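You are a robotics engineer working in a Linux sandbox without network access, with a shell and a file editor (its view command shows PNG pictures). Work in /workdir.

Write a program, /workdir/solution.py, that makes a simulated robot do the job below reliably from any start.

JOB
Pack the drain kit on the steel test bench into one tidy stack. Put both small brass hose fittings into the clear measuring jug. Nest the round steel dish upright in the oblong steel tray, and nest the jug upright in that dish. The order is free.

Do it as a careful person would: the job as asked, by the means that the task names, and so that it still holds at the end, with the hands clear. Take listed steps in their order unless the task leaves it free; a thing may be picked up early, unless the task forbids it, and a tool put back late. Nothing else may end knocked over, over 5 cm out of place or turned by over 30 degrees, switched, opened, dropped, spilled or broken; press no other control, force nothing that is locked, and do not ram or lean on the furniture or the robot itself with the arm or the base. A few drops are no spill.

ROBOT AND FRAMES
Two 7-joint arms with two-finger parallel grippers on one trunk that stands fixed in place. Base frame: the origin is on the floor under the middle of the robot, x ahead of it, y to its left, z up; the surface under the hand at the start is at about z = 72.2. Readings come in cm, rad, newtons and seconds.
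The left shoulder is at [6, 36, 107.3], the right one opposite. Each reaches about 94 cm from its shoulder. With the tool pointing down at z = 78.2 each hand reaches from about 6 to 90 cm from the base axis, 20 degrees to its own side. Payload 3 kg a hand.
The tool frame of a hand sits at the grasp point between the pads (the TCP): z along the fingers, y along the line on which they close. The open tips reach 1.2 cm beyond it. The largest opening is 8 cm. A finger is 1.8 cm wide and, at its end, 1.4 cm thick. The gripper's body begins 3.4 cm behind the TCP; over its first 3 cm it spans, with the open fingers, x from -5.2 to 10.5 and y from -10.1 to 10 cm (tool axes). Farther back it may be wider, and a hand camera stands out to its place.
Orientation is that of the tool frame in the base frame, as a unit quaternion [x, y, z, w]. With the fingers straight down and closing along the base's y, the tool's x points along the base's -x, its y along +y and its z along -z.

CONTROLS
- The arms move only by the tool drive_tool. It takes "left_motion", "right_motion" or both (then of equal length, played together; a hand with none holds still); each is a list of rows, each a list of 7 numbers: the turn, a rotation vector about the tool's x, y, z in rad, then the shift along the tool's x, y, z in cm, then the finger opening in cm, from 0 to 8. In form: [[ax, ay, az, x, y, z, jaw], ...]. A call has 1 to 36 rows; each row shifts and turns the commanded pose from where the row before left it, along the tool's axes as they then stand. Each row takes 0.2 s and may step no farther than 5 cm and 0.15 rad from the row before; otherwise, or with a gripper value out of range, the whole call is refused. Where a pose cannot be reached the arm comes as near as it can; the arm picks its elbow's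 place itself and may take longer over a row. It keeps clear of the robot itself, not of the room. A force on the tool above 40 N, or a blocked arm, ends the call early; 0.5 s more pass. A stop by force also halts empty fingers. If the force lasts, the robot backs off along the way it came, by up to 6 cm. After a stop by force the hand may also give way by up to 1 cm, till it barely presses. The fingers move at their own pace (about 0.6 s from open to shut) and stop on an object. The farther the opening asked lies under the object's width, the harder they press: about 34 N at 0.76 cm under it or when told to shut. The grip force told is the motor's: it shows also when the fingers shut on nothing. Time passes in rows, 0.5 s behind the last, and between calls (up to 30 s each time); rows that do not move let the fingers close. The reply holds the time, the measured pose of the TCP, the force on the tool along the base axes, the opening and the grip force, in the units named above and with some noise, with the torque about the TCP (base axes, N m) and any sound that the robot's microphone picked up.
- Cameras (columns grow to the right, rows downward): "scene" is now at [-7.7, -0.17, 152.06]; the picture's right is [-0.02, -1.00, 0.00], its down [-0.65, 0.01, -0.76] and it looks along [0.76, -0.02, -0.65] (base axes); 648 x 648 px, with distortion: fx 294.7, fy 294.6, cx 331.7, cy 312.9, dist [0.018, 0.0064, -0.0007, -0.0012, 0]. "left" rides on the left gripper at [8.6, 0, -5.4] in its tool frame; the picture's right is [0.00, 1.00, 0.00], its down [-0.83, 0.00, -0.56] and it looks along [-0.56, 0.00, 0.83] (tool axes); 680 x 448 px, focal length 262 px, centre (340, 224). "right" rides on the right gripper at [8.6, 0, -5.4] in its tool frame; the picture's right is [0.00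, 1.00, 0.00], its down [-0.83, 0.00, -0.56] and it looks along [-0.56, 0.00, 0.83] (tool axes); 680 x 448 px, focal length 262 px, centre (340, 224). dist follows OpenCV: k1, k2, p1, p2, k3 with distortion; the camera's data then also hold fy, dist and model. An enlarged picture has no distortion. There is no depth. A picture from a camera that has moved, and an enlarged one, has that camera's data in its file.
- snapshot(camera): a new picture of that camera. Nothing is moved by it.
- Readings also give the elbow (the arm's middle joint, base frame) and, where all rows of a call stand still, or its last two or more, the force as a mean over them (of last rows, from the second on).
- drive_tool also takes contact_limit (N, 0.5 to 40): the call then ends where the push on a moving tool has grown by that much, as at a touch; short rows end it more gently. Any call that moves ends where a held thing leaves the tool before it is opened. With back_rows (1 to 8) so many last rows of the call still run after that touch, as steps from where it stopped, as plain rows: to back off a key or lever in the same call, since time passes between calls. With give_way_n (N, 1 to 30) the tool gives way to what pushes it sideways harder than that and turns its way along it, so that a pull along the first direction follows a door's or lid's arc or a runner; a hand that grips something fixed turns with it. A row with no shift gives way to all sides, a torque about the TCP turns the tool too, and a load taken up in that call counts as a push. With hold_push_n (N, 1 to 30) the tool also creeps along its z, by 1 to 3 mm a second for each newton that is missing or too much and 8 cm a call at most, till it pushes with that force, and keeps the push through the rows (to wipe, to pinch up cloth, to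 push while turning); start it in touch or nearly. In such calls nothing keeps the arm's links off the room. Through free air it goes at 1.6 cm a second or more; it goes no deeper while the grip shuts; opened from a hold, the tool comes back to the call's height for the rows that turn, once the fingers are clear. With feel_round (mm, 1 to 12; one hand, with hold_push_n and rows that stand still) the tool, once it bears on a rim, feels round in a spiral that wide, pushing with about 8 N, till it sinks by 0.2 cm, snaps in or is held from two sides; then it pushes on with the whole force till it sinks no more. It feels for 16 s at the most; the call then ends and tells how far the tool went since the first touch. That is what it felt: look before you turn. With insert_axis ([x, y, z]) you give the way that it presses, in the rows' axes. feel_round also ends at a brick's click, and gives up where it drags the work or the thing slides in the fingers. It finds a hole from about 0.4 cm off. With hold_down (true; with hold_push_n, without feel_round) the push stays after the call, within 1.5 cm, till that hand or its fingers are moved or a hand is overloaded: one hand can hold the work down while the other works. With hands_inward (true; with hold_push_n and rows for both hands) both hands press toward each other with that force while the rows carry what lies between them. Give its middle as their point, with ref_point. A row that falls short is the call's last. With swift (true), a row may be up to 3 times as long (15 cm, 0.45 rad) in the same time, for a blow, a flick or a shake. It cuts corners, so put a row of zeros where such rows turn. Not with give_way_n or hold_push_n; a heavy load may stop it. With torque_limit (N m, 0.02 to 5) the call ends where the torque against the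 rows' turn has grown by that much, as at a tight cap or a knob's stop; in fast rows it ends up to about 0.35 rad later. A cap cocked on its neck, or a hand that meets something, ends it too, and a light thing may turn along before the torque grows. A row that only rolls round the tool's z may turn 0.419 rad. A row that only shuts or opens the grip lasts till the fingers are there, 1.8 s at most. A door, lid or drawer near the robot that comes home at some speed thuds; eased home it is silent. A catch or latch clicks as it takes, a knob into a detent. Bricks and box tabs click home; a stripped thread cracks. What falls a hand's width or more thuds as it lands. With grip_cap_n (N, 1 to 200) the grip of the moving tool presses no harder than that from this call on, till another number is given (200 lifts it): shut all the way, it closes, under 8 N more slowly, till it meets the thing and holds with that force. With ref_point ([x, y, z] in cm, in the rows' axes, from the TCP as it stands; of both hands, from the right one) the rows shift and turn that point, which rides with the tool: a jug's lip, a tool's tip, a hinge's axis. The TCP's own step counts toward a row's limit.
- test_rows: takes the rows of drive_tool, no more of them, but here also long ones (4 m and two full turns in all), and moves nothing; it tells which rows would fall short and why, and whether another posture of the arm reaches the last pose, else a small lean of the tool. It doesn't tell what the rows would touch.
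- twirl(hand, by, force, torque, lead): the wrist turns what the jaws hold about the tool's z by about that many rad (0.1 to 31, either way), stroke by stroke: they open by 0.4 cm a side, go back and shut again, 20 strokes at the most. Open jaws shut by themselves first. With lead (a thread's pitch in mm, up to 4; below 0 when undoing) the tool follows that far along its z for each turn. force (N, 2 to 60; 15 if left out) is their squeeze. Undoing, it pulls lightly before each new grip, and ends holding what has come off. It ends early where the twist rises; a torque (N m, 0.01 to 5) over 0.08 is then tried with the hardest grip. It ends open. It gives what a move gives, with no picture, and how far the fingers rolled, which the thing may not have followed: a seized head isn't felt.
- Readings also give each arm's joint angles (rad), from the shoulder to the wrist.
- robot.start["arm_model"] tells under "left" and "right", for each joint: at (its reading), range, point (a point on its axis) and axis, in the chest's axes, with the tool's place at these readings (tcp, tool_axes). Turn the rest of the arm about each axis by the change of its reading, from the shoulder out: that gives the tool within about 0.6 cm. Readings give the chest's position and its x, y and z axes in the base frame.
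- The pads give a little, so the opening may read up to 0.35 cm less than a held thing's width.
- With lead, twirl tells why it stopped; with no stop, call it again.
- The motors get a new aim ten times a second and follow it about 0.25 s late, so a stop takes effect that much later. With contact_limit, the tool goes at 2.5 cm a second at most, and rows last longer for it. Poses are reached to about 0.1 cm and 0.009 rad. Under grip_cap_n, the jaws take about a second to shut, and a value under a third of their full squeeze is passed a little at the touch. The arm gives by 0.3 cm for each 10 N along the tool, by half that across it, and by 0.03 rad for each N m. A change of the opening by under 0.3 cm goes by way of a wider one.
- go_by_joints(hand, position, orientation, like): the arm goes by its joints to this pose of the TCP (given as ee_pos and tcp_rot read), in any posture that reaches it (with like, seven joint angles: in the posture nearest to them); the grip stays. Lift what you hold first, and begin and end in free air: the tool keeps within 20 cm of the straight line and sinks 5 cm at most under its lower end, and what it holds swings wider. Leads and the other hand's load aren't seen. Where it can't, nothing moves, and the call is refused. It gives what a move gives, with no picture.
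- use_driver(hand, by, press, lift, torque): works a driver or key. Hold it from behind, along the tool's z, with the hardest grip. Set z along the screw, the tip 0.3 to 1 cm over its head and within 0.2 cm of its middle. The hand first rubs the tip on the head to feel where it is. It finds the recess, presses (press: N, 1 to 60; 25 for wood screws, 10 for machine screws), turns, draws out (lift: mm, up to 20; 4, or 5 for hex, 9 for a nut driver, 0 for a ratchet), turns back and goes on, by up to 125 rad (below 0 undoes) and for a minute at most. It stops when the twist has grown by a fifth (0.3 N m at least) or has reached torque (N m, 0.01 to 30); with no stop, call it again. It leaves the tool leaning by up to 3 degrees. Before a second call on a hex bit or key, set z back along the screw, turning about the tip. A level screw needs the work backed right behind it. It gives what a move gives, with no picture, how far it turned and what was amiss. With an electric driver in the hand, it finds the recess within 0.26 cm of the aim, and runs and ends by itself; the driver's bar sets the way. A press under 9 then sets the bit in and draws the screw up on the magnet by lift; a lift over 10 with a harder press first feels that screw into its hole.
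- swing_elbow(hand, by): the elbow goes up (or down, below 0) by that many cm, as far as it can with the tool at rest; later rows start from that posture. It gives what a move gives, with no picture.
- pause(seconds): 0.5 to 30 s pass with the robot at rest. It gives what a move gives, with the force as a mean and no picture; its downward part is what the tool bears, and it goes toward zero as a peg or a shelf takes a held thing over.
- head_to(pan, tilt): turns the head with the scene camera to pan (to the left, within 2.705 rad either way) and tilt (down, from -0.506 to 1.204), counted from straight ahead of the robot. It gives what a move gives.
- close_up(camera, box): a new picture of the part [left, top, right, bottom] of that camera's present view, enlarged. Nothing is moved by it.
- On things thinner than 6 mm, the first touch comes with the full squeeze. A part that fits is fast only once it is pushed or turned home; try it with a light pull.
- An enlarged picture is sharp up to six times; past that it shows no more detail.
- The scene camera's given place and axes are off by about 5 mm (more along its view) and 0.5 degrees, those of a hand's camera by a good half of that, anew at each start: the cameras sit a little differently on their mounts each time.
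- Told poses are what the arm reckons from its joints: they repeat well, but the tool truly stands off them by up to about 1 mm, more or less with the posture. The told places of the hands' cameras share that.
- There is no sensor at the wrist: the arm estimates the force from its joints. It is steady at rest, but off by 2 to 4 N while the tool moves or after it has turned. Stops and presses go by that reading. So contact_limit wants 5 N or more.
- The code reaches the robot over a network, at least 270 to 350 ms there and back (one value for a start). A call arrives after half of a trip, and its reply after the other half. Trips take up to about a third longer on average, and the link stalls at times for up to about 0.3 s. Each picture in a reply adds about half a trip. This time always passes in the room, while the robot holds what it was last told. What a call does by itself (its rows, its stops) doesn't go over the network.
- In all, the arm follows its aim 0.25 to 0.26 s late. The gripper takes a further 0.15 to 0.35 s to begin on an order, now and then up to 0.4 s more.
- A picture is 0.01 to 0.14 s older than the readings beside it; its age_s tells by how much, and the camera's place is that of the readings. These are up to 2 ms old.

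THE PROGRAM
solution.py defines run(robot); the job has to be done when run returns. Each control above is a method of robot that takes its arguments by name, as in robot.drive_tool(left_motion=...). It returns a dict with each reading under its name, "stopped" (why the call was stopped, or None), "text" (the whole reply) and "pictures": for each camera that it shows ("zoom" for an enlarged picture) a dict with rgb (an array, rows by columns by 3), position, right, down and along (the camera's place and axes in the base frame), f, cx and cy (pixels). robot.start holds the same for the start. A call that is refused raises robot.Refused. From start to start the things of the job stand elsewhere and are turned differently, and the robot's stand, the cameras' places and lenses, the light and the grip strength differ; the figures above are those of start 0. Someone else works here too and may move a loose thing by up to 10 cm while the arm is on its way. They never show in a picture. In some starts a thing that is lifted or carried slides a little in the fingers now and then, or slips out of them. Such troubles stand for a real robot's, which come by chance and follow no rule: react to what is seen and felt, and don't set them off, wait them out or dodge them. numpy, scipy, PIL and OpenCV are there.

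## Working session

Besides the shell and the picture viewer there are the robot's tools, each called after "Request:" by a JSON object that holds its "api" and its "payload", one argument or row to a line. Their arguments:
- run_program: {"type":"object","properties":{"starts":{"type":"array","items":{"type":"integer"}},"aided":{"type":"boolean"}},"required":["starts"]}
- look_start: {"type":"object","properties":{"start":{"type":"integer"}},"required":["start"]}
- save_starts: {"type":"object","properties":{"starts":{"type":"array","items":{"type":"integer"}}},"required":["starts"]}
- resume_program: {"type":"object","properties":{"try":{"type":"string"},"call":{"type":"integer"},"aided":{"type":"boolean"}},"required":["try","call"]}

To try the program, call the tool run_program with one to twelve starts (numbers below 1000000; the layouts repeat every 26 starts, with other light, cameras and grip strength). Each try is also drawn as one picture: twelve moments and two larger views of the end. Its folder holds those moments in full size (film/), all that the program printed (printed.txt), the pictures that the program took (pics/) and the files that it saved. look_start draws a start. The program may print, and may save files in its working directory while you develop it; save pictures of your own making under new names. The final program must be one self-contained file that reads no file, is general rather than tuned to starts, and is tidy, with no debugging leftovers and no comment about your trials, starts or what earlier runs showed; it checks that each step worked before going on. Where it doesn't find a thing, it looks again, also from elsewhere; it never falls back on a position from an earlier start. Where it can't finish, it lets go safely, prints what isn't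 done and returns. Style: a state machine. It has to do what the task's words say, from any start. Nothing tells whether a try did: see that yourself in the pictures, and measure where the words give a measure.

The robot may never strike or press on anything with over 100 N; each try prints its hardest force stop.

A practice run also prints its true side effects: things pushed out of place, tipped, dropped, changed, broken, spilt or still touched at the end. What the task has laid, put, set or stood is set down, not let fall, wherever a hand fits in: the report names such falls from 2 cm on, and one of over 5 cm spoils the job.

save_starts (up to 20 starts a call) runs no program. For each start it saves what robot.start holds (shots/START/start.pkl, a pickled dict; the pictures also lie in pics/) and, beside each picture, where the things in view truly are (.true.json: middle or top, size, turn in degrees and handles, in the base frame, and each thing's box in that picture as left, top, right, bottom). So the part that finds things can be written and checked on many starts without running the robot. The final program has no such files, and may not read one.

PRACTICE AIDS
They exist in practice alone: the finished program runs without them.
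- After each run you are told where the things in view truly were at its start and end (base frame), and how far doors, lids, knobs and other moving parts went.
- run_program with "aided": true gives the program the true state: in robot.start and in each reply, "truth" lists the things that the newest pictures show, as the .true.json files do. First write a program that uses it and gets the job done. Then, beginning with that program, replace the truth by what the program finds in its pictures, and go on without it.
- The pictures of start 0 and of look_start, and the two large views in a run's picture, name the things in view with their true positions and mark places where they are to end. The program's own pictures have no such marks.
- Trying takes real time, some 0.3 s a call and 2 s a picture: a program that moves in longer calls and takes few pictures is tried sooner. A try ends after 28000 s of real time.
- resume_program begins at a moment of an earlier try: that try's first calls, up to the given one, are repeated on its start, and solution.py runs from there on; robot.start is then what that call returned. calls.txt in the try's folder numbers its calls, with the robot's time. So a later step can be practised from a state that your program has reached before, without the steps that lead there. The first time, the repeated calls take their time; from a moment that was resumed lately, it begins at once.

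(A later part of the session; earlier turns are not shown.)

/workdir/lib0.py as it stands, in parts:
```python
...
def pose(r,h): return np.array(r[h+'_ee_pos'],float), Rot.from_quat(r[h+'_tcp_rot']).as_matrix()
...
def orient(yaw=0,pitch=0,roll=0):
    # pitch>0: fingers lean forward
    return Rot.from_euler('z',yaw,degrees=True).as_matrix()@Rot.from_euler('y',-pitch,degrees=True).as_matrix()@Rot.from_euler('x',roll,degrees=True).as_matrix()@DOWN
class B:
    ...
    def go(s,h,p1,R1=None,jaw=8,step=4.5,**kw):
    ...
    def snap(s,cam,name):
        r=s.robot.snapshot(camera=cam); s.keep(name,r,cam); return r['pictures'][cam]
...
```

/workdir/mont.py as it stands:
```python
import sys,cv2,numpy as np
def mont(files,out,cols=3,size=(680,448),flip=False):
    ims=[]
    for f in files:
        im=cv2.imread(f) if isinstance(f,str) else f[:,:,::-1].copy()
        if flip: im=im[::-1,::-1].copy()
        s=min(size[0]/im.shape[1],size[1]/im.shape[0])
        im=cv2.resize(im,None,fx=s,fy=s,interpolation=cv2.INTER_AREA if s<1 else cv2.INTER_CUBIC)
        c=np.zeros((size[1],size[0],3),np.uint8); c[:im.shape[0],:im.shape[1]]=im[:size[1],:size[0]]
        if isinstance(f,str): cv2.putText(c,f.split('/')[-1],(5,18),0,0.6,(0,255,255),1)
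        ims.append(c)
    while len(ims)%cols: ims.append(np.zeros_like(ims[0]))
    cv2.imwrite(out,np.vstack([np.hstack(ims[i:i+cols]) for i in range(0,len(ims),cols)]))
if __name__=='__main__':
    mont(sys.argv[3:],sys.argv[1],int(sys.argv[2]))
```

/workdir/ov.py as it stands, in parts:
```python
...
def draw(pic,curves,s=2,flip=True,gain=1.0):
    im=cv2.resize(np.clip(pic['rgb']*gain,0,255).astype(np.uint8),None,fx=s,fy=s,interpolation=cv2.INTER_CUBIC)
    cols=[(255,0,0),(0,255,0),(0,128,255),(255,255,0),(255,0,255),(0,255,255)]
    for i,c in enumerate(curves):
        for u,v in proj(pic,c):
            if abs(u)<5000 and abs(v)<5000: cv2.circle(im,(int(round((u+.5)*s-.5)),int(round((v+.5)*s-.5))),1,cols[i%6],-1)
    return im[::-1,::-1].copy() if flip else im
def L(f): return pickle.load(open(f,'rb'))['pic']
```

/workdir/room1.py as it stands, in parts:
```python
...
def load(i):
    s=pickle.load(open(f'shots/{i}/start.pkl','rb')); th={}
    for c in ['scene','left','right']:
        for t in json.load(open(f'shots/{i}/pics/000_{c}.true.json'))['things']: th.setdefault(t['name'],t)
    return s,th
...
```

View /workdir/v/a.png

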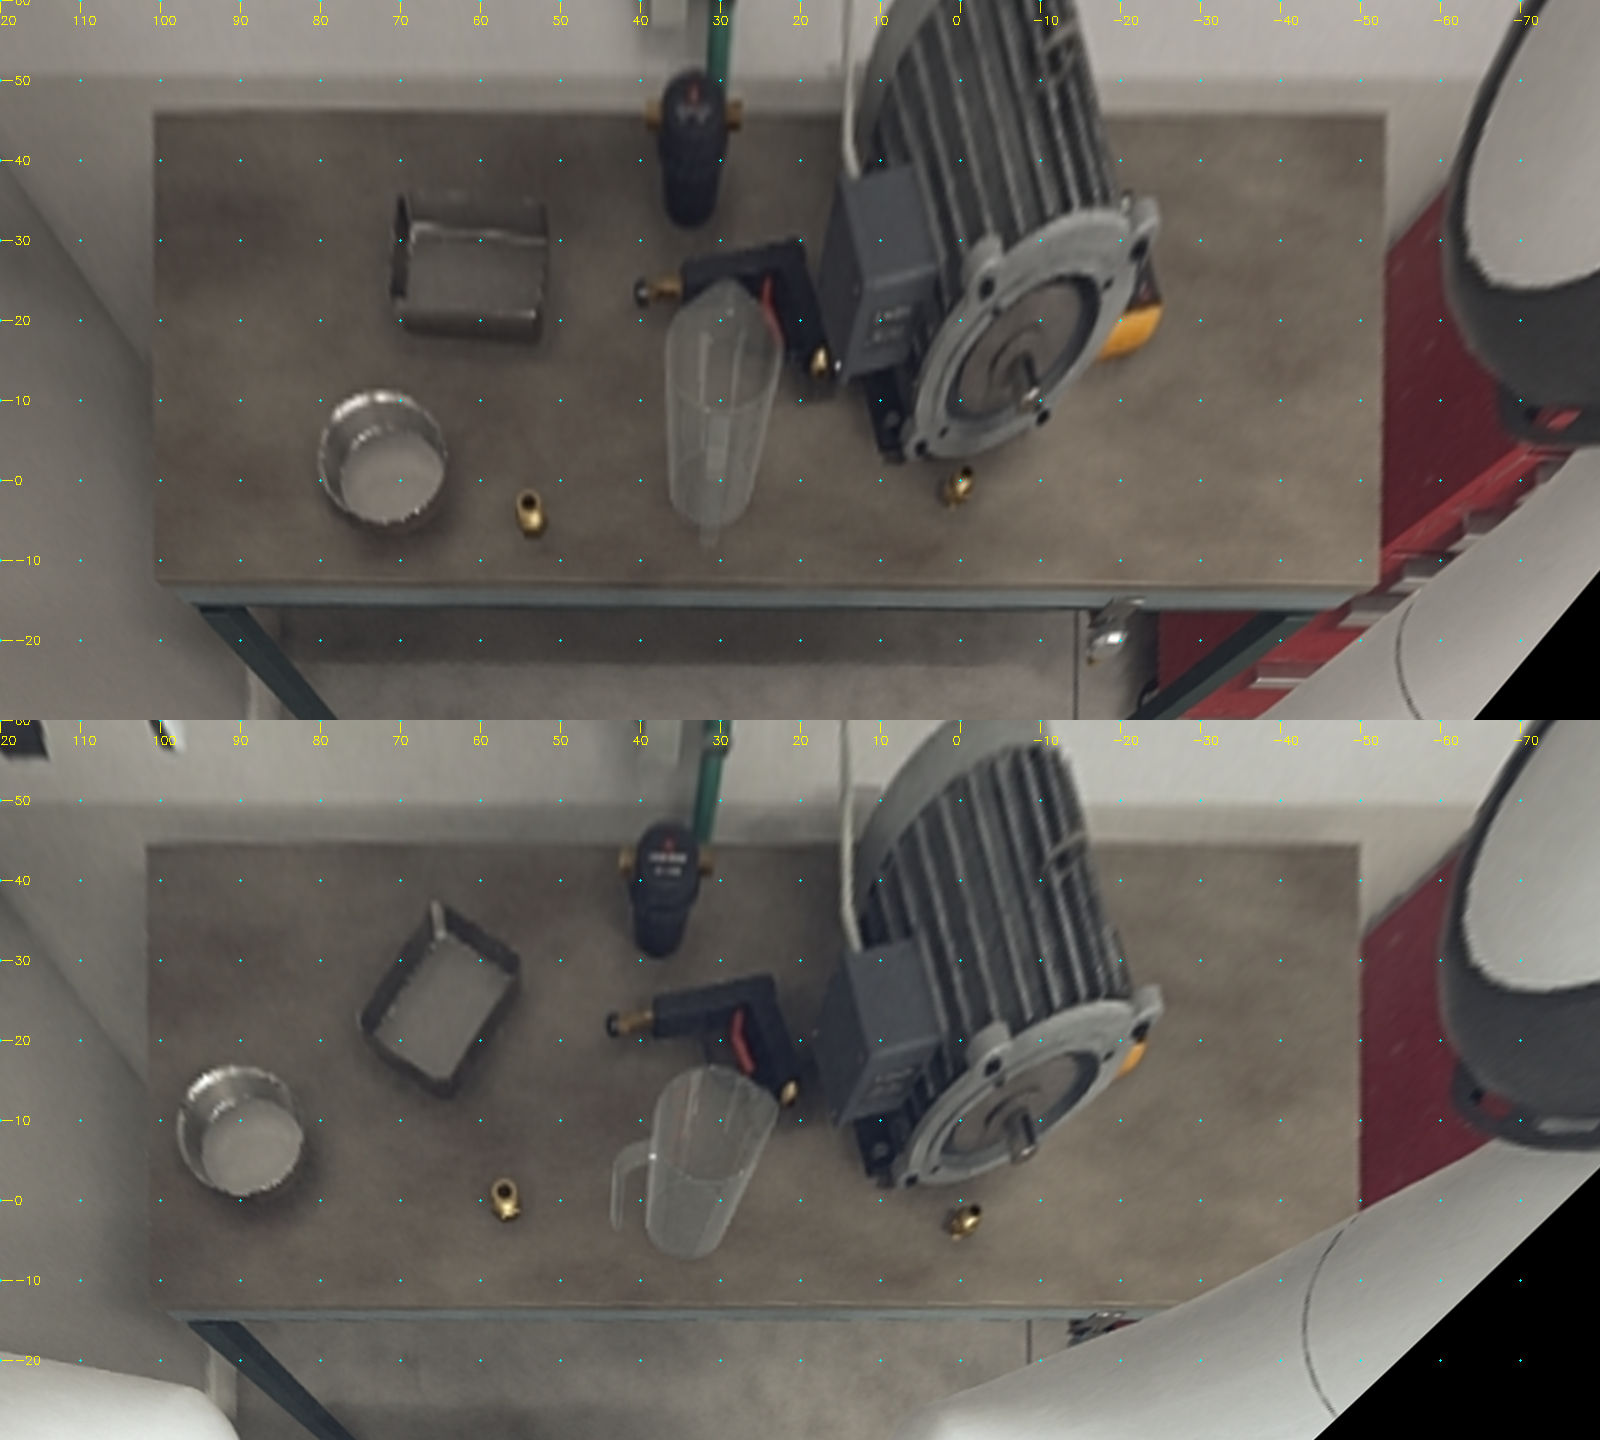

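```bash
cd /workdir; cat lib0.py > solution.py; cat >> solution.py <<'E'
def run(robot):
    b=B(robot)
    S=np.array([50,-48.8,83.4])
    b.go('right',[56,-44,118],orient(0,-20)); b.snap('right','m1')
    b.go('right',[60,-25,112],orient(-60,-10)); b.snap('right','m2')
    b.go('right',[58,-22,95],orient(-70,10)); b.snap('right','m3')
    b.go('right',[50,-30,105],orient(-30,0))
    b.go('right',[40,-40,98],orient(-10,10)); b.snap('right','m4')
    b.go('right',[45,-60,108],orient(30,0)); b.snap('right','m5')
    b.go('right',[50,-72,100],orient(70,0)); b.snap('right','m6')
    b.go('left',[55,35,108],orient(70,15)); b.snap('left','w1')
    b.go('left',[65,25,100],orient(40,20)); b.snap('left','w2')
    b.go('left',[65,15,100],orient(0,20)); b.snap('left','w3')
    b.go('left',[55,0,108],orient(-170,-10)); b.snap('left','w4')
    b.r=robot.head_to(pan=0.7,tilt=0.7); b.snap('scene','w5')
    b.r=robot.head_to(pan=0.0,tilt=1.2); b.snap('scene','w6')
E
```

```text
(no output)
```

Request:
{"api": "run_program", "payload": {
  "starts": [23],
  "aided": true
}}

```text
start 23: the program ran to its end; ended at 37 s after 25 calls; force stops 0; side effects: none; picture: runs/007_start23/film.png
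truly, at the start (base frame, cm): brass hose nipple middle [45.2, -49.4, 73.9], turned -143.0 degrees; jug top [46.4, -15.3, 72.6], turned 106.0 degrees; brass hose union middle [47.9, 7.1, 73.7], turned 108.0 degrees; steel parts dish middle [54.3, 38.2, 74.3], turned 49.0 degrees; drip tray top [71.4, 14.7, 72.6], turned -123.0 degrees; measuring jug middle [46.0, -13.9, 79.4], turned 106.0 degrees; parts dish top [54.3, 38.2, 73.6], turned 49.0 degrees; black spray gun middle [65.3, -17.3, 73.8], turned -80.0 degrees; motor shaft middle [47.8, -49.4, 83.5], turned to 0.0 degrees (shut 0.0, open 360.0); drive isolator middle [88.6, -1.1, 120.9], turned to 0.0 degrees (shut 0.0, open 90.0); black filter housing middle [82.0, -11.9, 76.6], turned -90.0 degrees; steel drip tray middle [71.4, 14.7, 73.9], turned -123.0 degrees
truly, at the end (base frame, cm): brass hose nipple middle [45.2, -49.4, 73.9], turned -143.0 degrees; jug top [46.4, -15.3, 72.6], turned 106.0 degrees; brass hose union middle [47.9, 7.1, 73.7], turned 108.0 degrees; steel parts dish middle [54.3, 38.2, 74.3], turned 49.0 degrees; drip tray top [71.4, 14.7, 72.6], turned -123.0 degrees; measuring jug middle [46.0, -13.9, 79.4], turned 106.0 degrees; parts dish top [54.3, 38.2, 73.6], turned 49.0 degrees; motor shaft middle [47.8, -49.4, 83.5], turned to 0.0 degrees (shut 0.0, open 360.0); orange multimeter middle [70.0, -63.6, 75.0], turned -74.0 degrees; steel drip tray middle [71.4, 14.7, 73.9], turned -123.0 degrees; black spray gun middle [65.3, -17.3, 73.8], turned -80.0 degrees; black filter housing middle [82.0, -11.9, 76.6], turned -90.0 degrees
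truly, parts that move: motor shaft turns from 0 (shut) to 360 (open) degrees: 0 at the start, 0 to 0 on the way, 0 at the end; drive isolator turns from 0 (shut) to 90 (open) degrees: 0 at the start, 0 to 0 on the way, 0 at the end
go right [ 56. -44. 118.] err [ 0.09  0.1  -0.02] 0.005 None F [-2.7, 2.2, 2.1] gap 8.0 0.0 pics [] t 1.7
go right [ 60. -25. 112.] err [ 0.01 -0.09 -0.05] 0.008 None F [-5.6, 3.0, 2.3] gap 8.0 0.0 pics [] t 4.9
go right [ 58. -22.  95.] err [-0.13  0.01  0.12] 0.004 None F [-4.6, 0.4, 1.1] gap 8.0 0.0 pics [] t 7.0
go right [ 50. -30. 105.] err [ 0.09  0.03 -0.14] 0.003 None F [-1.6, 1.1, 1.3] gap 8.0 0.0 pics [] t 9.5
go right [ 40. -40.  98.] err [-0.08  0.03  0.12] 0.006 None F [-1.2, 0.9, 1.6] gap 8.0 0.1 pics [] t 11.1
go right [ 45. -60. 108.] err [-0.11 -0.09  0.03] 0.007 None F [-1.1, 2.4, 0.9] gap 8.0 0.1 pics [] t 13.7
go right [ 50. -72. 100.] err [-0.04 -0.12  0.08] 0.009 None F [-2.5, 0.6, 0.9] gap 8.0 0.2 pics [] t 16.2
go left [ 55.  35. 108.] err [ 0.07 -0.03  0.01] 0.006 None F [0.9, -0.9, -1.4] gap 8.0 0.1 pics [] t 19.5
go left [ 65.  25. 100.] err [-0.1   0.   -0.02] 0.008 None F [0.5, -1.8, -3.1] gap 8.0 0.1 pics [] t 22.6
go left [ 65.  15. 100.] err [0.01 0.03 0.01] 0.002 None F [2.7, -1.7, 0.1] gap 8.0 0.1 pics [] t 25.2
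go left [ 55.   0. 108.] err [ 0.   -0.11 -0.14] 0.008 None F [0.8, -0.2, 4.5] gap 8.0 0.0 pics [] t 31.8
```

```bash
cd /workdir; D=$(ls -d runs/* | tail -1); cut -c1-230 $D/printed.txt; python3 -c "
from ov import *; from mont import mont
D='$D/'
mont([L(D+n+'.pkl')['rgb'][::-1,::-1] for n in 'm1 m2 m3 m4 m5 m6 w1 w2 w3 w4'.split()]+[L(D+n+'.pkl')['rgb'] for n in ['w5','w6']],'v/a.png',3)"
```

```text
go right [ 56. -44. 118.] err [ 0.09  0.1  -0.02] 0.005 None F [-2.7, 2.2, 2.1] gap 8.0 0.0 pics [] t 1.7
go right [ 60. -25. 112.] err [ 0.01 -0.09 -0.05] 0.008 None F [-5.6, 3.0, 2.3] gap 8.0 0.0 pics [] t 4.9
go right [ 58. -22.  95.] err [-0.13  0.01  0.12] 0.004 None F [-4.6, 0.4, 1.1] gap 8.0 0.0 pics [] t 7.0
go right [ 50. -30. 105.] err [ 0.09  0.03 -0.14] 0.003 None F [-1.6, 1.1, 1.3] gap 8.0 0.0 pics [] t 9.5
go right [ 40. -40.  98.] err [-0.08  0.03  0.12] 0.006 None F [-1.2, 0.9, 1.6] gap 8.0 0.1 pics [] t 11.1
go right [ 45. -60. 108.] err [-0.11 -0.09  0.03] 0.007 None F [-1.1, 2.4, 0.9] gap 8.0 0.1 pics [] t 13.7
go right [ 50. -72. 100.] err [-0.04 -0.12  0.08] 0.009 None F [-2.5, 0.6, 0.9] gap 8.0 0.2 pics [] t 16.2
go left [ 55.  35. 108.] err [ 0.07 -0.03  0.01] 0.006 None F [0.9, -0.9, -1.4] gap 8.0 0.1 pics [] t 19.5
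go left [ 65.  25. 100.] err [-0.1   0.   -0.02] 0.008 None F [0.5, -1.8, -3.1] gap 8.0 0.1 pics [] t 22.6
go left [ 65.  15. 100.] err [0.01 0.03 0.01] 0.002 None F [2.7, -1.7, 0.1] gap 8.0 0.1 pics [] t 25.2
go left [ 55.   0. 108.] err [ 0.   -0.11 -0.14] 0.008 None F [0.8, -0.2, 4.5] gap 8.0 0.0 pics [] t 31.8
```

View /workdir/v/a.png

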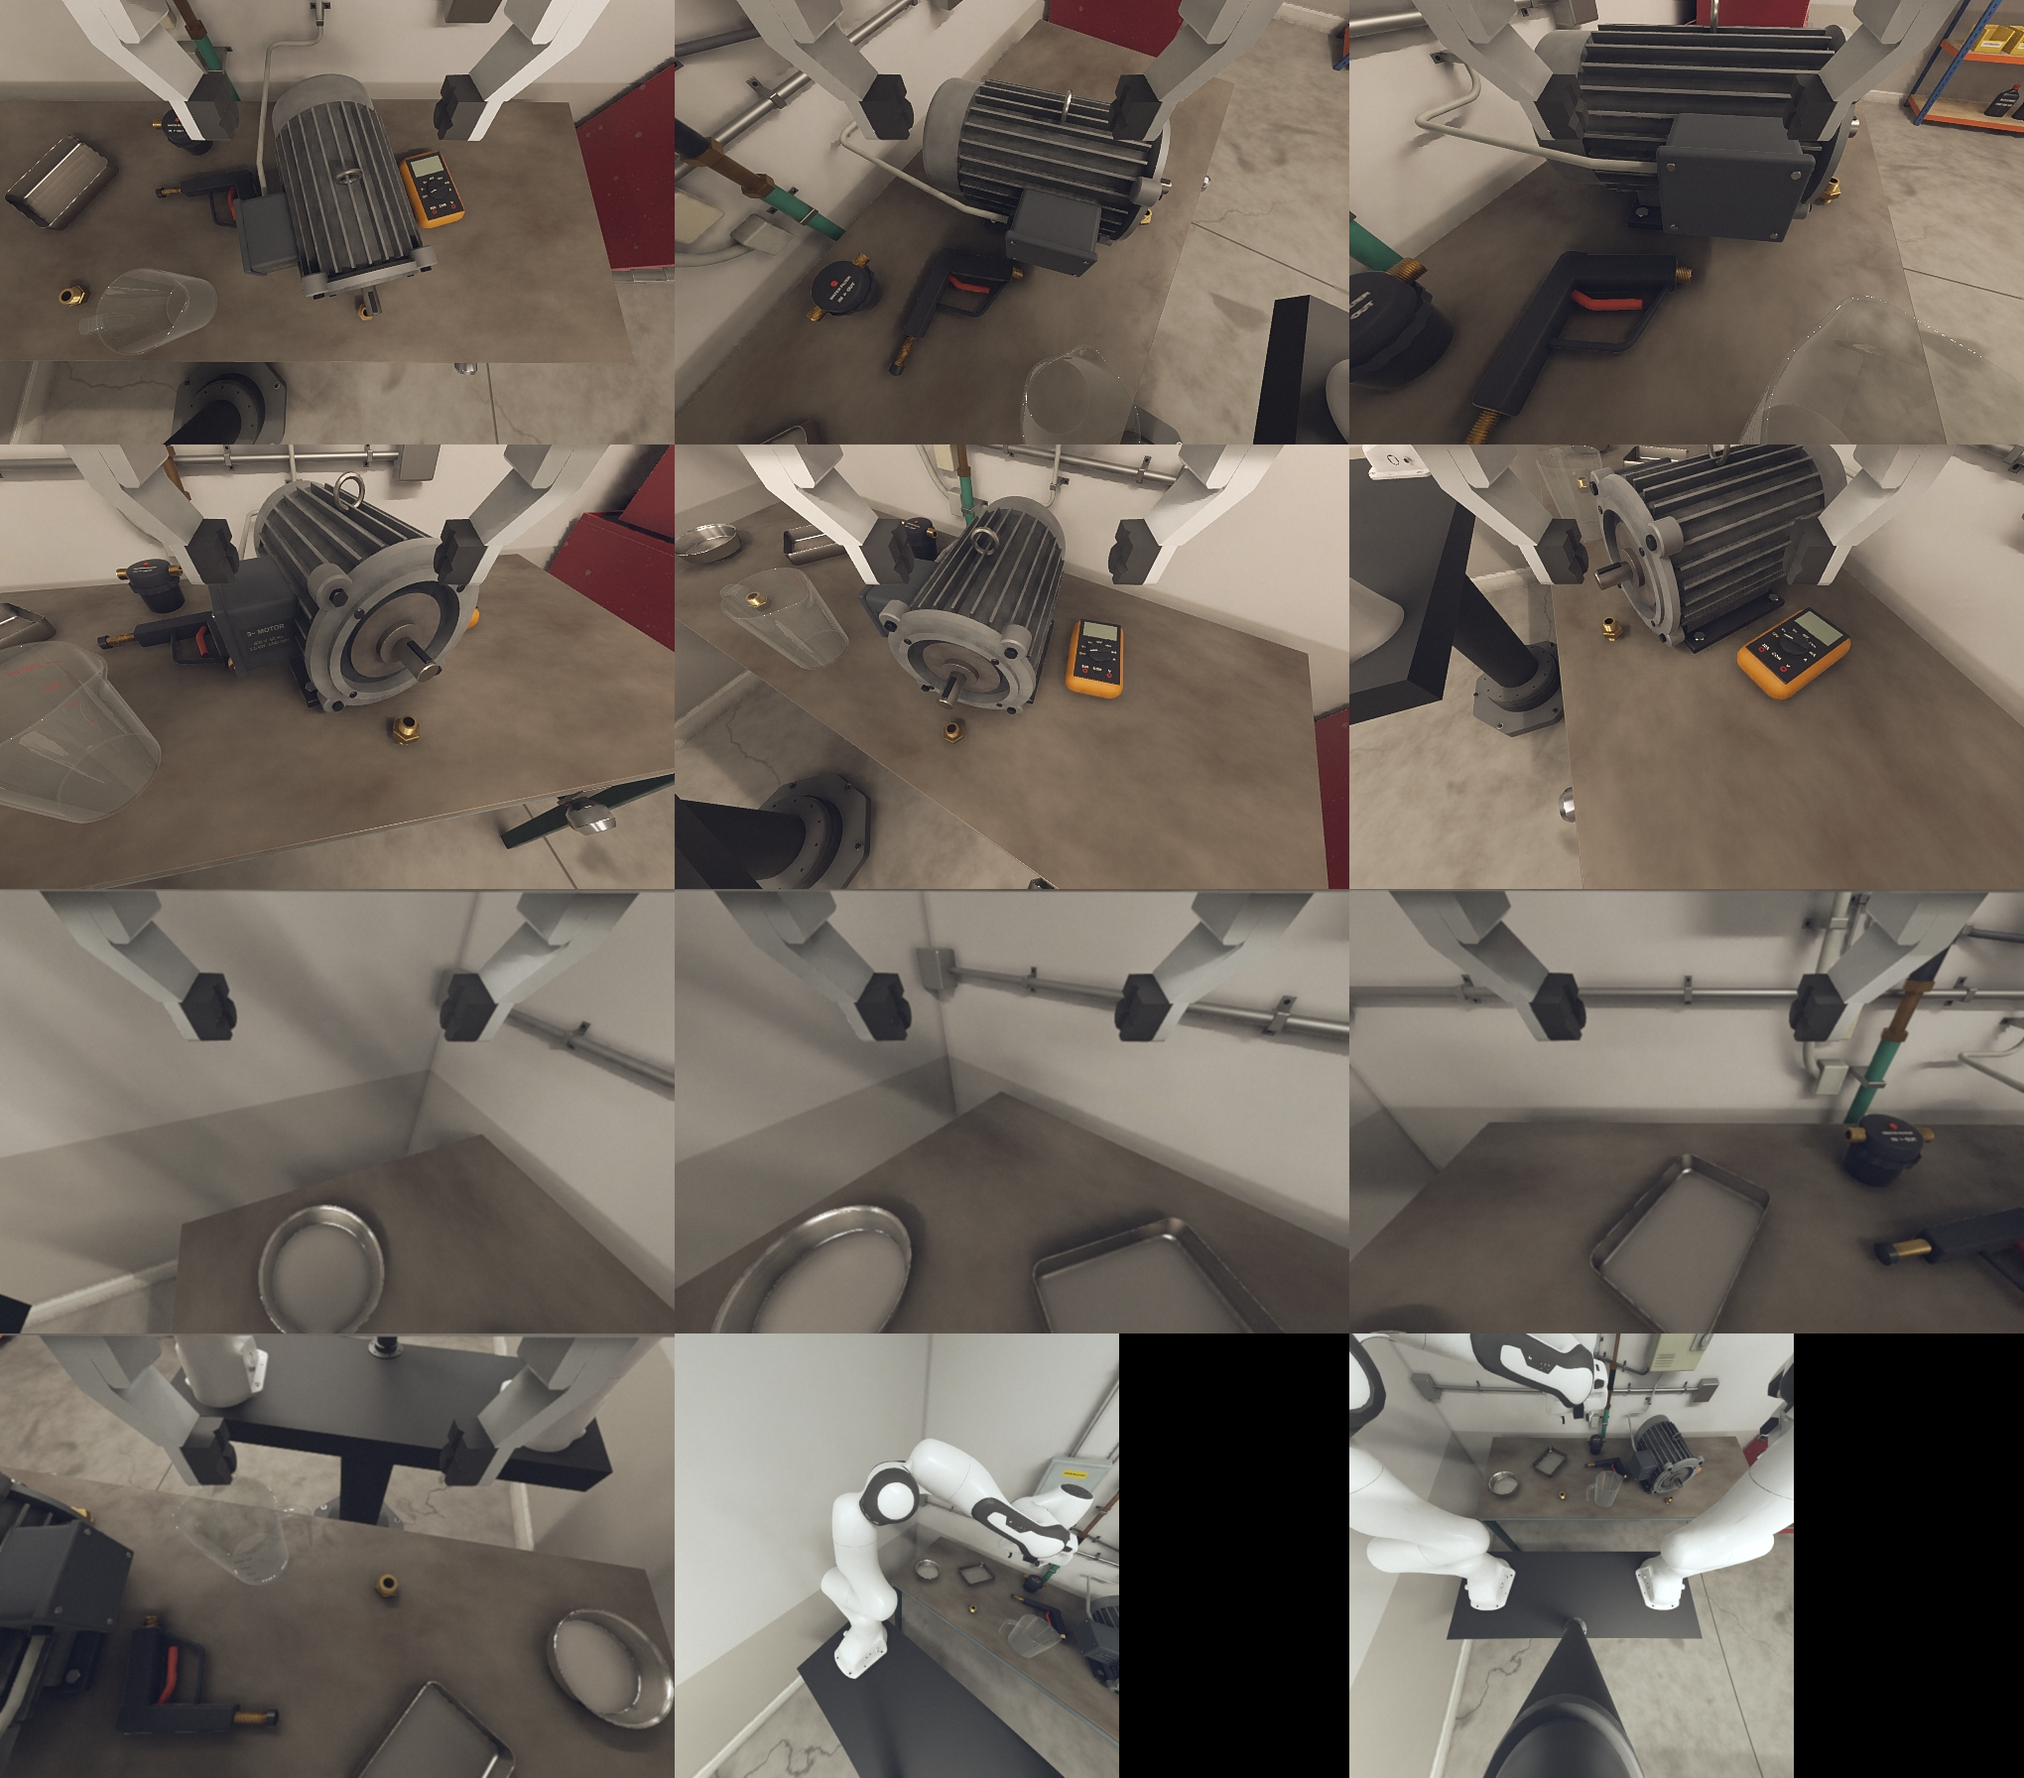

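```bash
cd /workdir; cat > room2.py <<'E'
from ov import *
from mont import mont
D='runs/007_start23/'
def ray(n,x,y,flip=True):
    p=L(D+n+'.pkl')
    if flip: x,y=679-x,447-y
    d=p['along']+(x-p['cx'])/p['f']*p['right']+(y-p['cy'])/p['f']*p['down']
    return p['position'],d/np.linalg.norm(d)
def tri(*o):
    A=np.zeros((3,3));b=np.zeros(3)
    for a in o:
        p,d=ray(*a); M=np.eye(3)-np.outer(d,d); A+=M; b+=M@p
    return np.linalg.solve(A,b)
def onz(o,z):
    p,d=ray(*o); return p+d*(z-p[2])/d[2]
S=np.array([50,-48.8,83.4]); a=np.radians(14); M=np.array([[np.cos(a),np.sin(a),0],[-np.sin(a),np.cos(a),0],[0,0,1]])
m=lambda P:(M@(P-S)).round(1)
print('shaft tip',m(tri(('m2',497,186),('m4',433,228),('m5',273,259),('m6',254,132))))
print('lug top-left bolt',m(tri(('m4',341,155),('m5',210,197),('m6',249,32))))
print('lug top-right bolt',m(tri(('m5',338,210),('m6',304,100))))
print('lug bot-right',m(tri(('m5',340,268),('m6',320,199))))
print('eye',m(tri(('m1',350,177),('m4',351,47),('m5',311,96),('m2',396,100))))
print('box corner front top',m(tri(('m3',459,158),('m2',424,247),('m4',213,152))))
print('box corner back top',m(tri(('m3',312,153),('m2',335,226),('m1',236,203))))
print('box corner front bottom',m(tri(('m3',437,244),('m2',407,279),('m4',238,232))))
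print('bench corners',[ (onz(o,72.2)-S).round(1) for o in [('m1',571,103),('m1',639,365),('w1',184,338),('w1',485,247),('w2',329,204),('m5',638,211),('w4',651,238)]])
print('left wall base',[(onz(o,0)-S).round(1) for o in [('w1',35,440),('w1',175,402),('w4',545,195)]])
print('corner',(tri(('w1',436,181),('w2',275,165))-S).round(1))
print('conduit',(tri(('w1',585,141),('w2',361,85),('w3',120,92))-S).round(1))
print('pipe nut',(tri(('w3',551,148),('m2',92,177))-S).round(1))
print('wall box',(tri(('w3',485,190),('m2',92,237))-S).round(1))
def ring(s,r): 
    t=np.linspace(0,2*np.pi,60); return np.stack([s+0*t,r*np.cos(t),r*np.sin(t)],-1)@M+S
def box(lo,hi):
    P=[]
    for k in range(3):
        for i in (lo,hi):
            for j in (lo,hi):
                for t in np.linspace(lo[k],hi[k],15):
                    p=np.zeros(3);p[k]=t;p[(k+1)%3]=i[(k+1)%3];p[(k+2)%3]=j[(k+2)%3];P.append(p)
    return np.array(P)@M+S
cs=[ring(-4.6,1.3),ring(1.0,11),np.vstack([ring(4,10.8),ring(30,10.8)]),ring(37,9.5),box((6.5,9,-4.8),(17.5,16.8,4.8)),box((4,-11.5,-11.2),(26,11.5,-9.7))]
mont([draw(L(D+n+'.pkl'),cs,1.5) for n in 'm1 m2 m3 m4 m5 m6'.split()],'v/a.png',2,(1020,672))
E
python3 room2.py
```

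```text
shaft tip [-4.2 -0.2  0.6]
lug top-left bolt [-0.1  7.3  7.8]
lug top-right bolt [ 0.4 -7.4  7.4]
lug bot-right [ 1.  -7.5 -8.6]
eye [14.  -0.2 11.7]
box corner front top [ 6.6 16.2  6.2]
box corner back top [17.1 16.1  5.4]
box corner front bottom [ 6.  17.1 -3. ]
bench corners [array([ 43.2, -50.9, -11.2]), array([-13.9, -51.3, -11.2]), array([-13.9, 100.2, -11.2]), array([ 42.9,  99.9, -11.2]), array([ 42.7,  99.9, -11.2]), array([ 43.2, -51.4, -11.2]), array([-13.3, 101.2, -11.2])]
left wall base [array([-86.2, 126.9, -83.4]), array([-43.9, 123. , -83.4]), array([-71.9, 141.8, -83.4])]
corner [ 47.9 124.1 -10.5]
conduit [49.4 97.7 11.4]
pipe nut [47.4 29.1  3.8]
wall box [48.6 36.7 -4.7]
```

View /workdir/v/a.png

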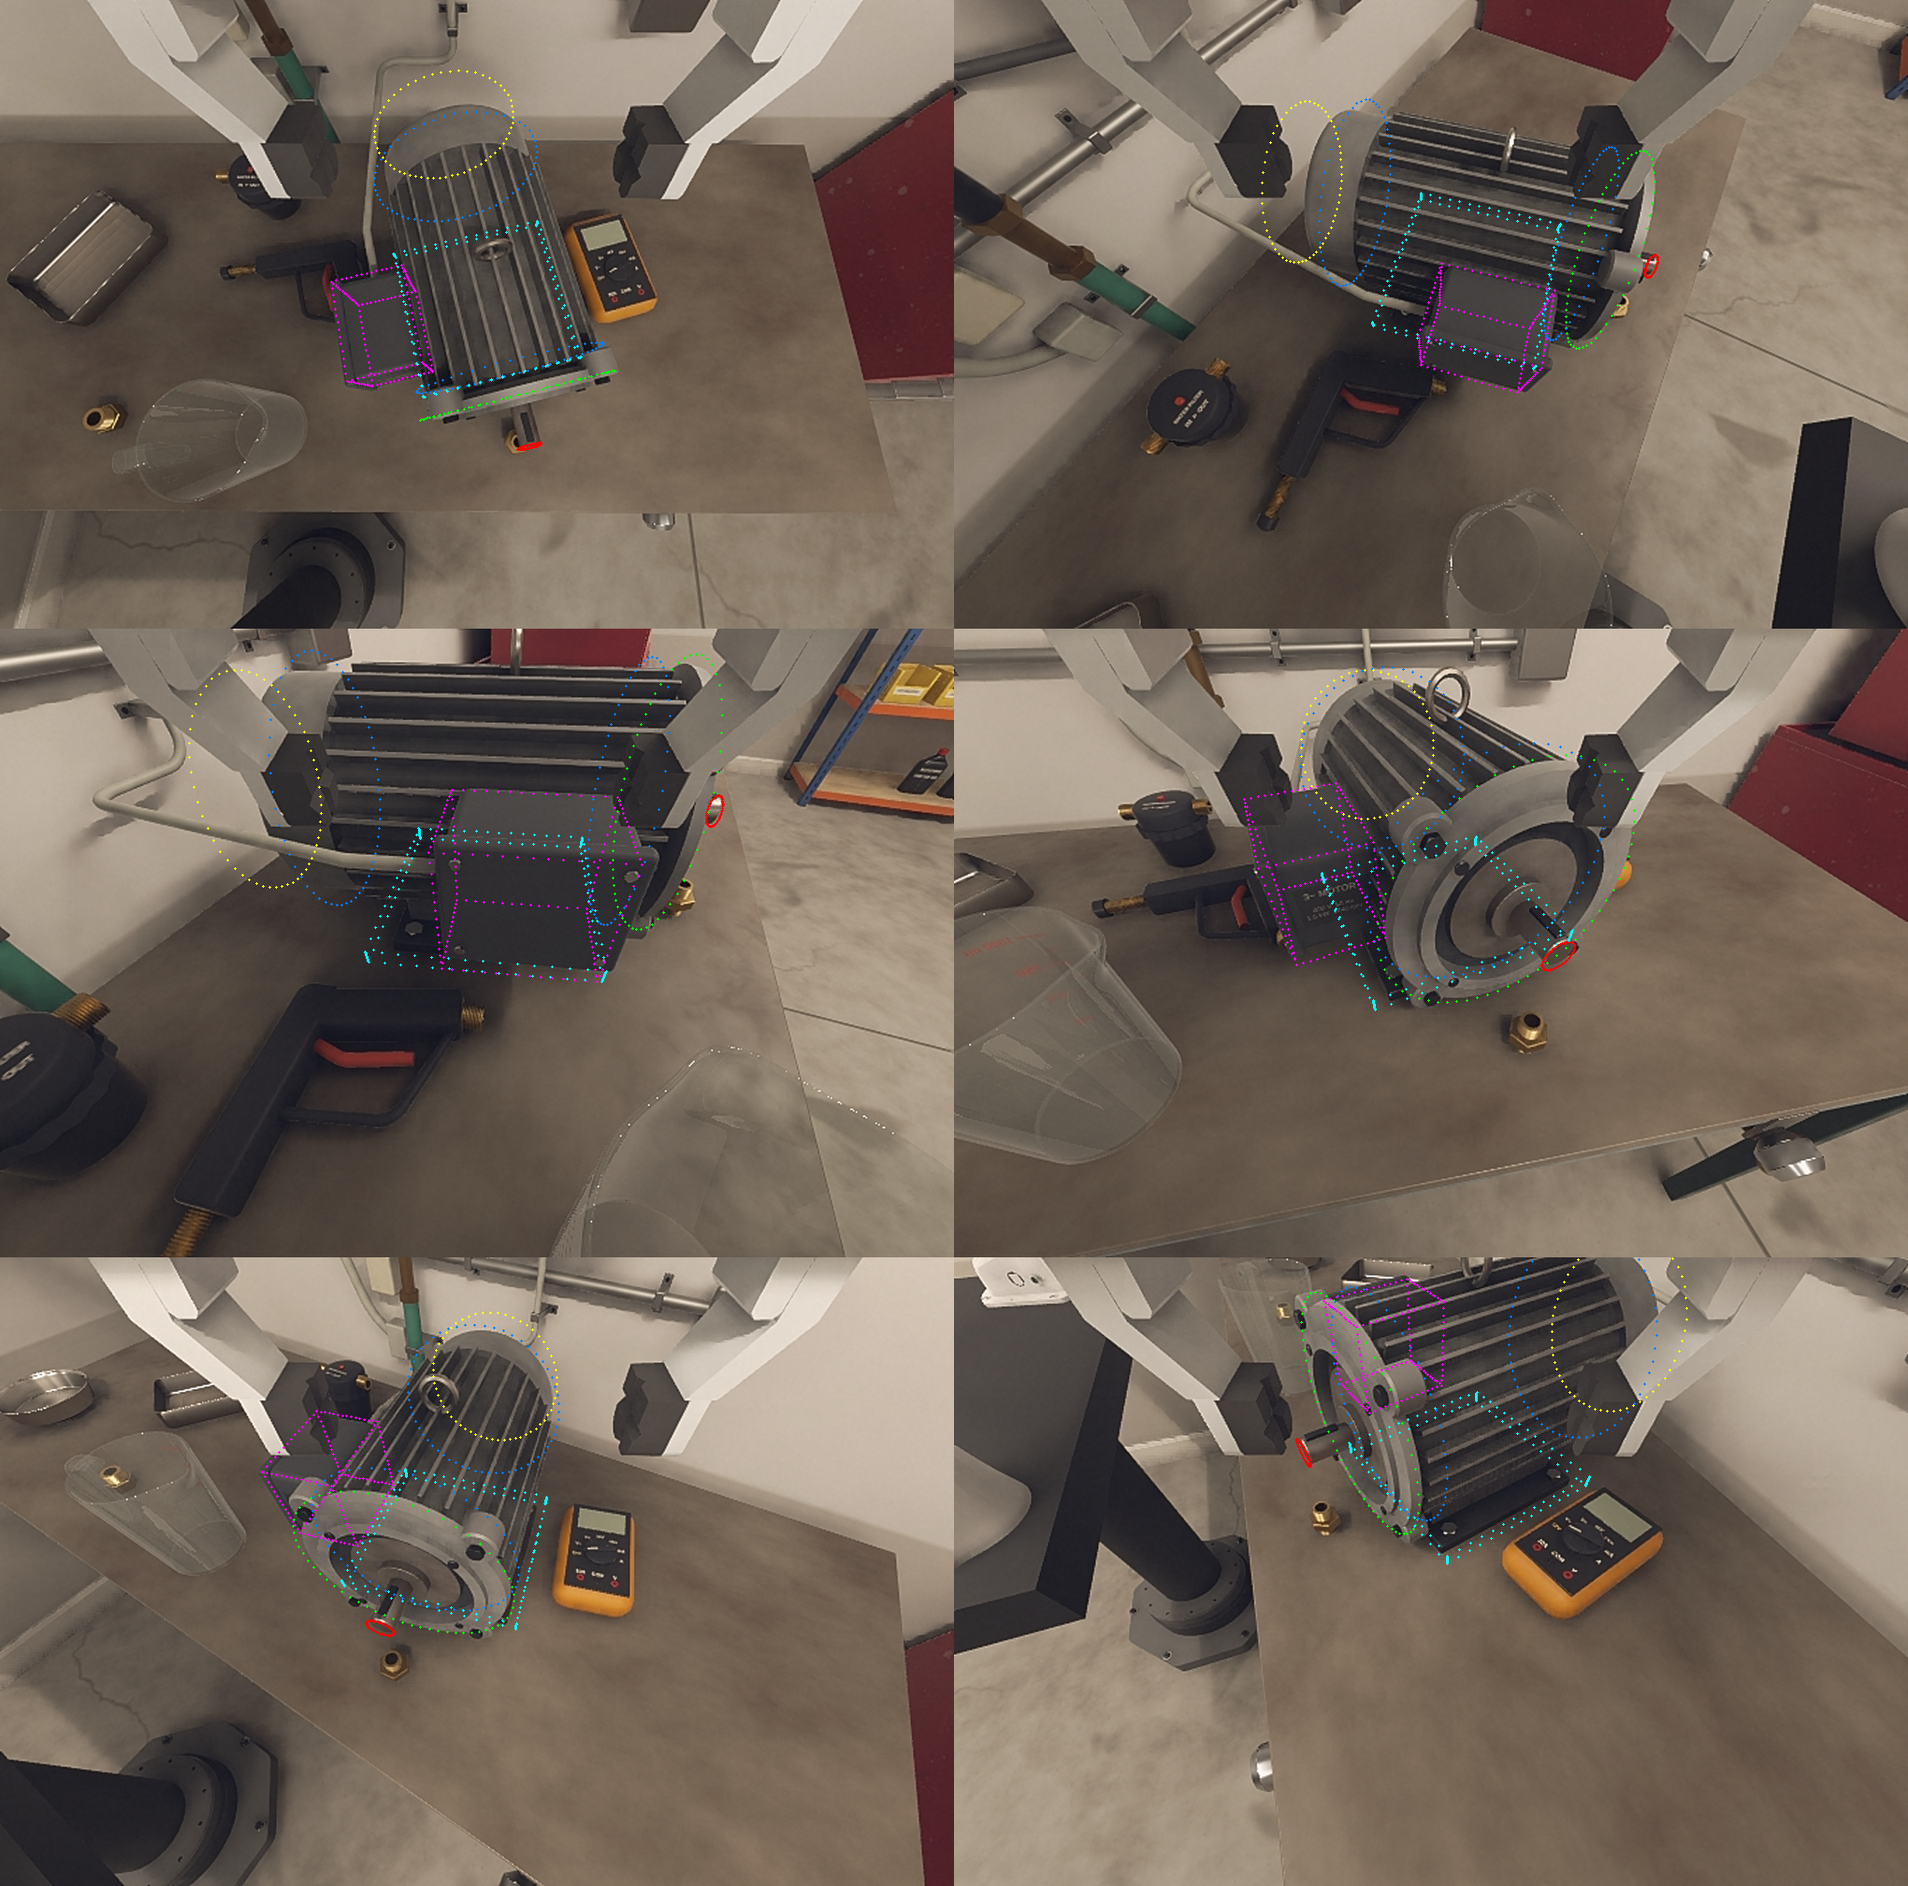

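```bash
cd /workdir; cat lib0.py > solution.py; cat >> solution.py <<'E'
def touch(b,yaw,pitch,roll,flip,z0):
    R=orient(yaw,pitch,roll)
    if flip: R=R@Rot.from_euler('z',flip,degrees=True).as_matrix()
    p,R0=pose(b.r,'left')
    b.go('left',[80,28,92],R0,jaw=3)
    if flip and (R0.T@R)[0,0]<0: 
        b.go('left',[80,28,92],R0@Rot.from_euler('z',90,degrees=True).as_matrix(),jaw=3)
    b.go('left',[80,28,92],R,jaw=3)
    b.go('left',[80,28,z0],R,jaw=3)
    for k in range(3):
        b.go('left',[80,28,72.5],R,jaw=3,step=0.3,contact_limit=10)
        b.r=b.robot.pause(seconds=0.5)
        if b.r['left_contact_force'][2]>3: break
    p,R=pose(b.r,'left')
    F=np.array(b.r['left_contact_force']);Tq=np.array(b.r['left_torque'])
    print('TOUCH dir(tool)',(R.T@[0,0,-1]).round(3),'support',round(p[2]-72.2,2),'F',F,'T',Tq, b.r['left_joint angles'])
def run(robot):
    b=B(robot)
    b.go('left',[60,14,105],orient(0,0),jaw=3)
    b.go('right',[60,-18,108],orient(90,45),jaw=8); b.snap('right','h1')
    b.go('left',[60,14,105],orient(-90,0),jaw=3); b.snap('right','h2')
    b.go('left',[60,14,105],orient(-180,0),jaw=3); b.snap('right','h3')
    b.go('left',[60,14,105],orient(-90,0),jaw=3)
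    b.go('left',[60,14,105],orient(0,0),jaw=3)
    b.go('right',[50,-30,112],orient(0,0),jaw=8)
    b.go('left',[75,28,100],orient(0,0),jaw=3)
    touch(b,0,0,0,0,76)
    touch(b,0,30,0,0,78)
    touch(b,0,45,0,0,80)
    touch(b,0,55,0,0,82)
    touch(b,0,0,30,0,78)
    touch(b,0,0,-30,0,78)
    touch(b,0,45,0,180,77)
    touch(b,0,60,0,180,77)
E
```

```text
(no output)
```

Request:
{"api": "run_program", "payload": {
  "starts": [8],
  "aided": true
}}

```text
start 8: the program ran to its end; ended at 159 s after 83 calls; force stops 1, the hardest at 40 N; side effects: none; picture: runs/008_start8/film.png
truly, at the start (base frame, cm): brass hose nipple middle [47.5, -46.1, 73.9], turned -98.0 degrees; jug top [52.3, -19.5, 72.6], turned -101.0 degrees; brass hose union middle [67.0, -5.7, 73.7], turned 65.0 degrees; steel parts dish middle [52.2, 8.4, 74.3], turned 170.0 degrees; drip tray top [83.9, 0.0, 72.6], turned 133.0 degrees; measuring jug middle [52.0, -20.9, 79.4], turned -101.0 degrees; parts dish top [52.2, 8.4, 73.6], turned 170.0 degrees; motor shaft middle [57.8, -59.4, 83.5], turned to 0.0 degrees (shut 0.0, open 360.0)
truly, at the end (base frame, cm): brass hose nipple middle [47.5, -46.1, 73.9], turned -98.0 degrees; jug top [52.3, -19.5, 72.6], turned -101.0 degrees; brass hose union middle [67.0, -5.7, 73.7], turned 65.0 degrees; steel parts dish middle [52.2, 8.4, 74.3], turned 170.0 degrees; drip tray top [83.9, 0.0, 72.6], turned 133.0 degrees; measuring jug middle [52.0, -20.9, 79.4], turned -101.0 degrees; parts dish top [52.2, 8.4, 73.6], turned 170.0 degrees; steel drip tray middle [83.9, 0.0, 73.9], turned 133.0 degrees; motor shaft middle [57.8, -59.4, 83.5], turned to 0.0 degrees (shut 0.0, open 360.0)
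truly, parts that move: motor shaft turns from 0 (shut) to 360 (open) degrees: 0 at the start, 0 to 0 on the way, 0 at the end; drive isolator turns from 0 (shut) to 90 (open) degrees: 0 at the start, 0 to 0 on the way, 0 at the end
] 0.004 stopped in row 3 (left hand): the force on the tool changed by as much as was asked; the commanded pose now lies on the row's line, as far along as the tool got F [-0.6, 0.1, 0.5] gap 3.02 0.1 pics [] t 118.4
TOUCH dir(tool) [-0.002  0.497  0.868] support 2.56 F [-0.9  0.3  1. ] T [ 0.03 -0.07  0.01] [-0.012, 1.105, 0.035, 1.206, 0.623, 0.934, -0.4]
go left [80. 28. 92.] err [-0.02  0.02 -0.02] 0.0 None F [-0.1, -1.3, 0.4] gap 3.02 0.0 pics [] t 121.5
go left [80. 28. 92.] err [ 0.05  0.03 -0.11] 0.007 None F [-3.9, -0.7, -5.6] gap 3.02 0.0 pics [] t 125.0
go left [80. 28. 92.] err [0.02 0.08 0.06] 0.004 None F [-1.4, 1.0, -7.5] gap 3.02 0.0 pics [] t 129.1
go left [80. 28. 77.] err [-0.08 -0.04  0.02] 0.0 None F [-1.0, 2.3, -8.6] gap 3.02 0.1 pics [] t 130.7
go left [80.  28.  72.5] err [-0.02  0.06  1.21] 0.003 stopped in row 15 (left hand): the force on the tool changed by as much as was asked; the commanded pose now lies on the row's line, as far along as the tool got F [-0.2, -1.0, 1.6] gap 3.02 0.0 pics [] t 134.5
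go left [80.  28.  72.5] err [-0.03  0.05  1.21] 0.004 stopped in row 3 (left hand): the force on the tool changed by as much as was asked; the commanded pose now lies on the row's line, as far along as the tool got F [0.0, 0.7, -0.3] gap 3.02 0.1 pics [] t 137.4
go left [80.  28.  72.5] err [-0.03  0.04  1.21] 0.002 stopped in row 3 (left hand): the force on the tool changed by as much as was asked; the commanded pose now lies on the row's line, as far along as the tool got F [0.1, 1.2, -0.1] gap 3.02 0.0 pics [] t 140.3
TOUCH dir(tool) [-0.707  0.     0.707] support 1.51 F [0.2 1.8 0.2] T [-0.15  0.02 -0.07] [0.424, 1.143, -0.459, 1.656, -0.365, -0.41, -2.356]
go left [80. 28. 92.] err [-0.05 -0.07 -0.09] 0.003 None F [0.0, 1.2, -0.2] gap 3.02 0.2 pics [] t 143.5
go left [80. 28. 92.] err [-0.01  0.02  0.1 ] 0.005 None F [0.6, 2.3, 0.1] gap 3.02 0.0 pics [] t 144.9
go left [80. 28. 77.] err [ 0.06 -0.05 13.62] 0.002 None F [0.6, 2.3, 0.1] gap 3.02 0.1 pics [] t 146.2
go left [80.  28.  72.5] err [ 0.22 -0.07 17.05] 0.009 None F [-0.6, 0.6, -1.8] gap 3.02 0.1 pics [] t 149.1
go left [80.  28.  72.5] err [ 0.33 -0.15 16.11] 0.018 None F [0.0, 0.7, 0.2] gap 3.02 0.1 pics [] t 153.3
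go left [80.  28.  72.5] err [ 0.34 -0.19 15.13] 0.021 None F [-0.6, 1.3, 0.3] gap 3.02 0.0 pics [] t 157.5
TOUCH dir(tool) [-0.856  0.009  0.516] support 15.44 F [-0.5  0.9  0.6] T [-0.11  0.12 -0.03] [0.503, 0.901, -0.466, 1.876, -0.031, -0.574, -2.714]
```

```bash
cd /workdir; D=$(ls -d runs/* | tail -1); grep TOUCH $D/printed.txt; python3 -c "
from ov import *; from mont import mont
from scipy.spatial.transform import Rotation as Rot
D='$D/'
ims=[]
for n in ['h1','h2','h3']:
    d=pickle.load(open(D+n+'.pkl','rb')); r=d['r']; p=np.array(r['left_ee_pos']); R=Rot.from_quat(r['left_tcp_rot']).as_matrix()
    g=np.array([[x,0,z] if n!='h2' else [0,x,z] for x in range(-12,13,2) for z in range(-30,3,2)])
    ax=np.array([[0,0,z] for z in np.arange(-30,2,.25)]+[[x,0,0] if n!='h2' else [0,x,0] for x in np.arange(-12,12,.25)])
    im=draw(d['pic'],[ax@R.T+p,g@R.T+p],3); ims.append(im[:1000,620:1420])
mont(ims,'v/a.png',3,(680,850))"
```

```text
TOUCH dir(tool) [-0.002  0.     1.   ] support 1.23 F [-0.6 -0.2  0.3] T [ 0.03 -0.13  0.01] [0.099, 1.098, 0.01, 1.225, -0.014, 0.82, 0.108]
TOUCH dir(tool) [0.5   0.001 0.866] support 1.53 F [ 0.2 -0.7  0.6] T [0.11 0.12 0.07] [0.185, 1.009, -0.096, 1.641, -0.084, -0.024, 0.244]
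TOUCH dir(tool) [ 0.703 -0.007  0.711] support 3.23 F [0.  0.7 4. ] T [-0.03  0.34 -0.07] [0.321, 1.052, -0.25, 1.716, -0.035, -0.372, 0.323]
TOUCH dir(tool) [ 0.813 -0.002  0.582] support 5.39 F [-0.7 -0.4 -0.1] T [0.05 0.03 0.06] [0.466, 1.119, -0.44, 1.73, -0.042, -0.569, 0.504]
TOUCH dir(tool) [-0.004 -0.499  0.867] support 2.55 F [-1.7 -0.1  2.3] T [-0.15  0.   -0.06] [0.463, 1.229, -0.417, 1.058, -0.124, 1.047, 0.353]
TOUCH dir(tool) [-0.002  0.497  0.868] support 2.56 F [-0.9  0.3  1. ] T [ 0.03 -0.07  0.01] [-0.012, 1.105, 0.035, 1.206, 0.623, 0.934, -0.4]
TOUCH dir(tool) [-0.707  0.     0.707] support 1.51 F [0.2 1.8 0.2] T [-0.15  0.02 -0.07] [0.424, 1.143, -0.459, 1.656, -0.365, -0.41, -2.356]
TOUCH dir(tool) [-0.856  0.009  0.516] support 15.44 F [-0.5  0.9  0.6] T [-0.11  0.12 -0.03] [0.503, 0.901, -0.466, 1.876, -0.031, -0.574, -2.714]Traceback (most recent call last):
  File "<string>", line 7, in <module>
    d=pickle.load(open(D+n+'.pkl','rb')); r=d['r']; p=np.array(r['left_ee_pos']); R=Rot.from_quat(r['left_tcp_rot']).as_matrix()
                                                               ~^^^^^^^^^^^^^^^
KeyError: 'left_ee_pos'
```

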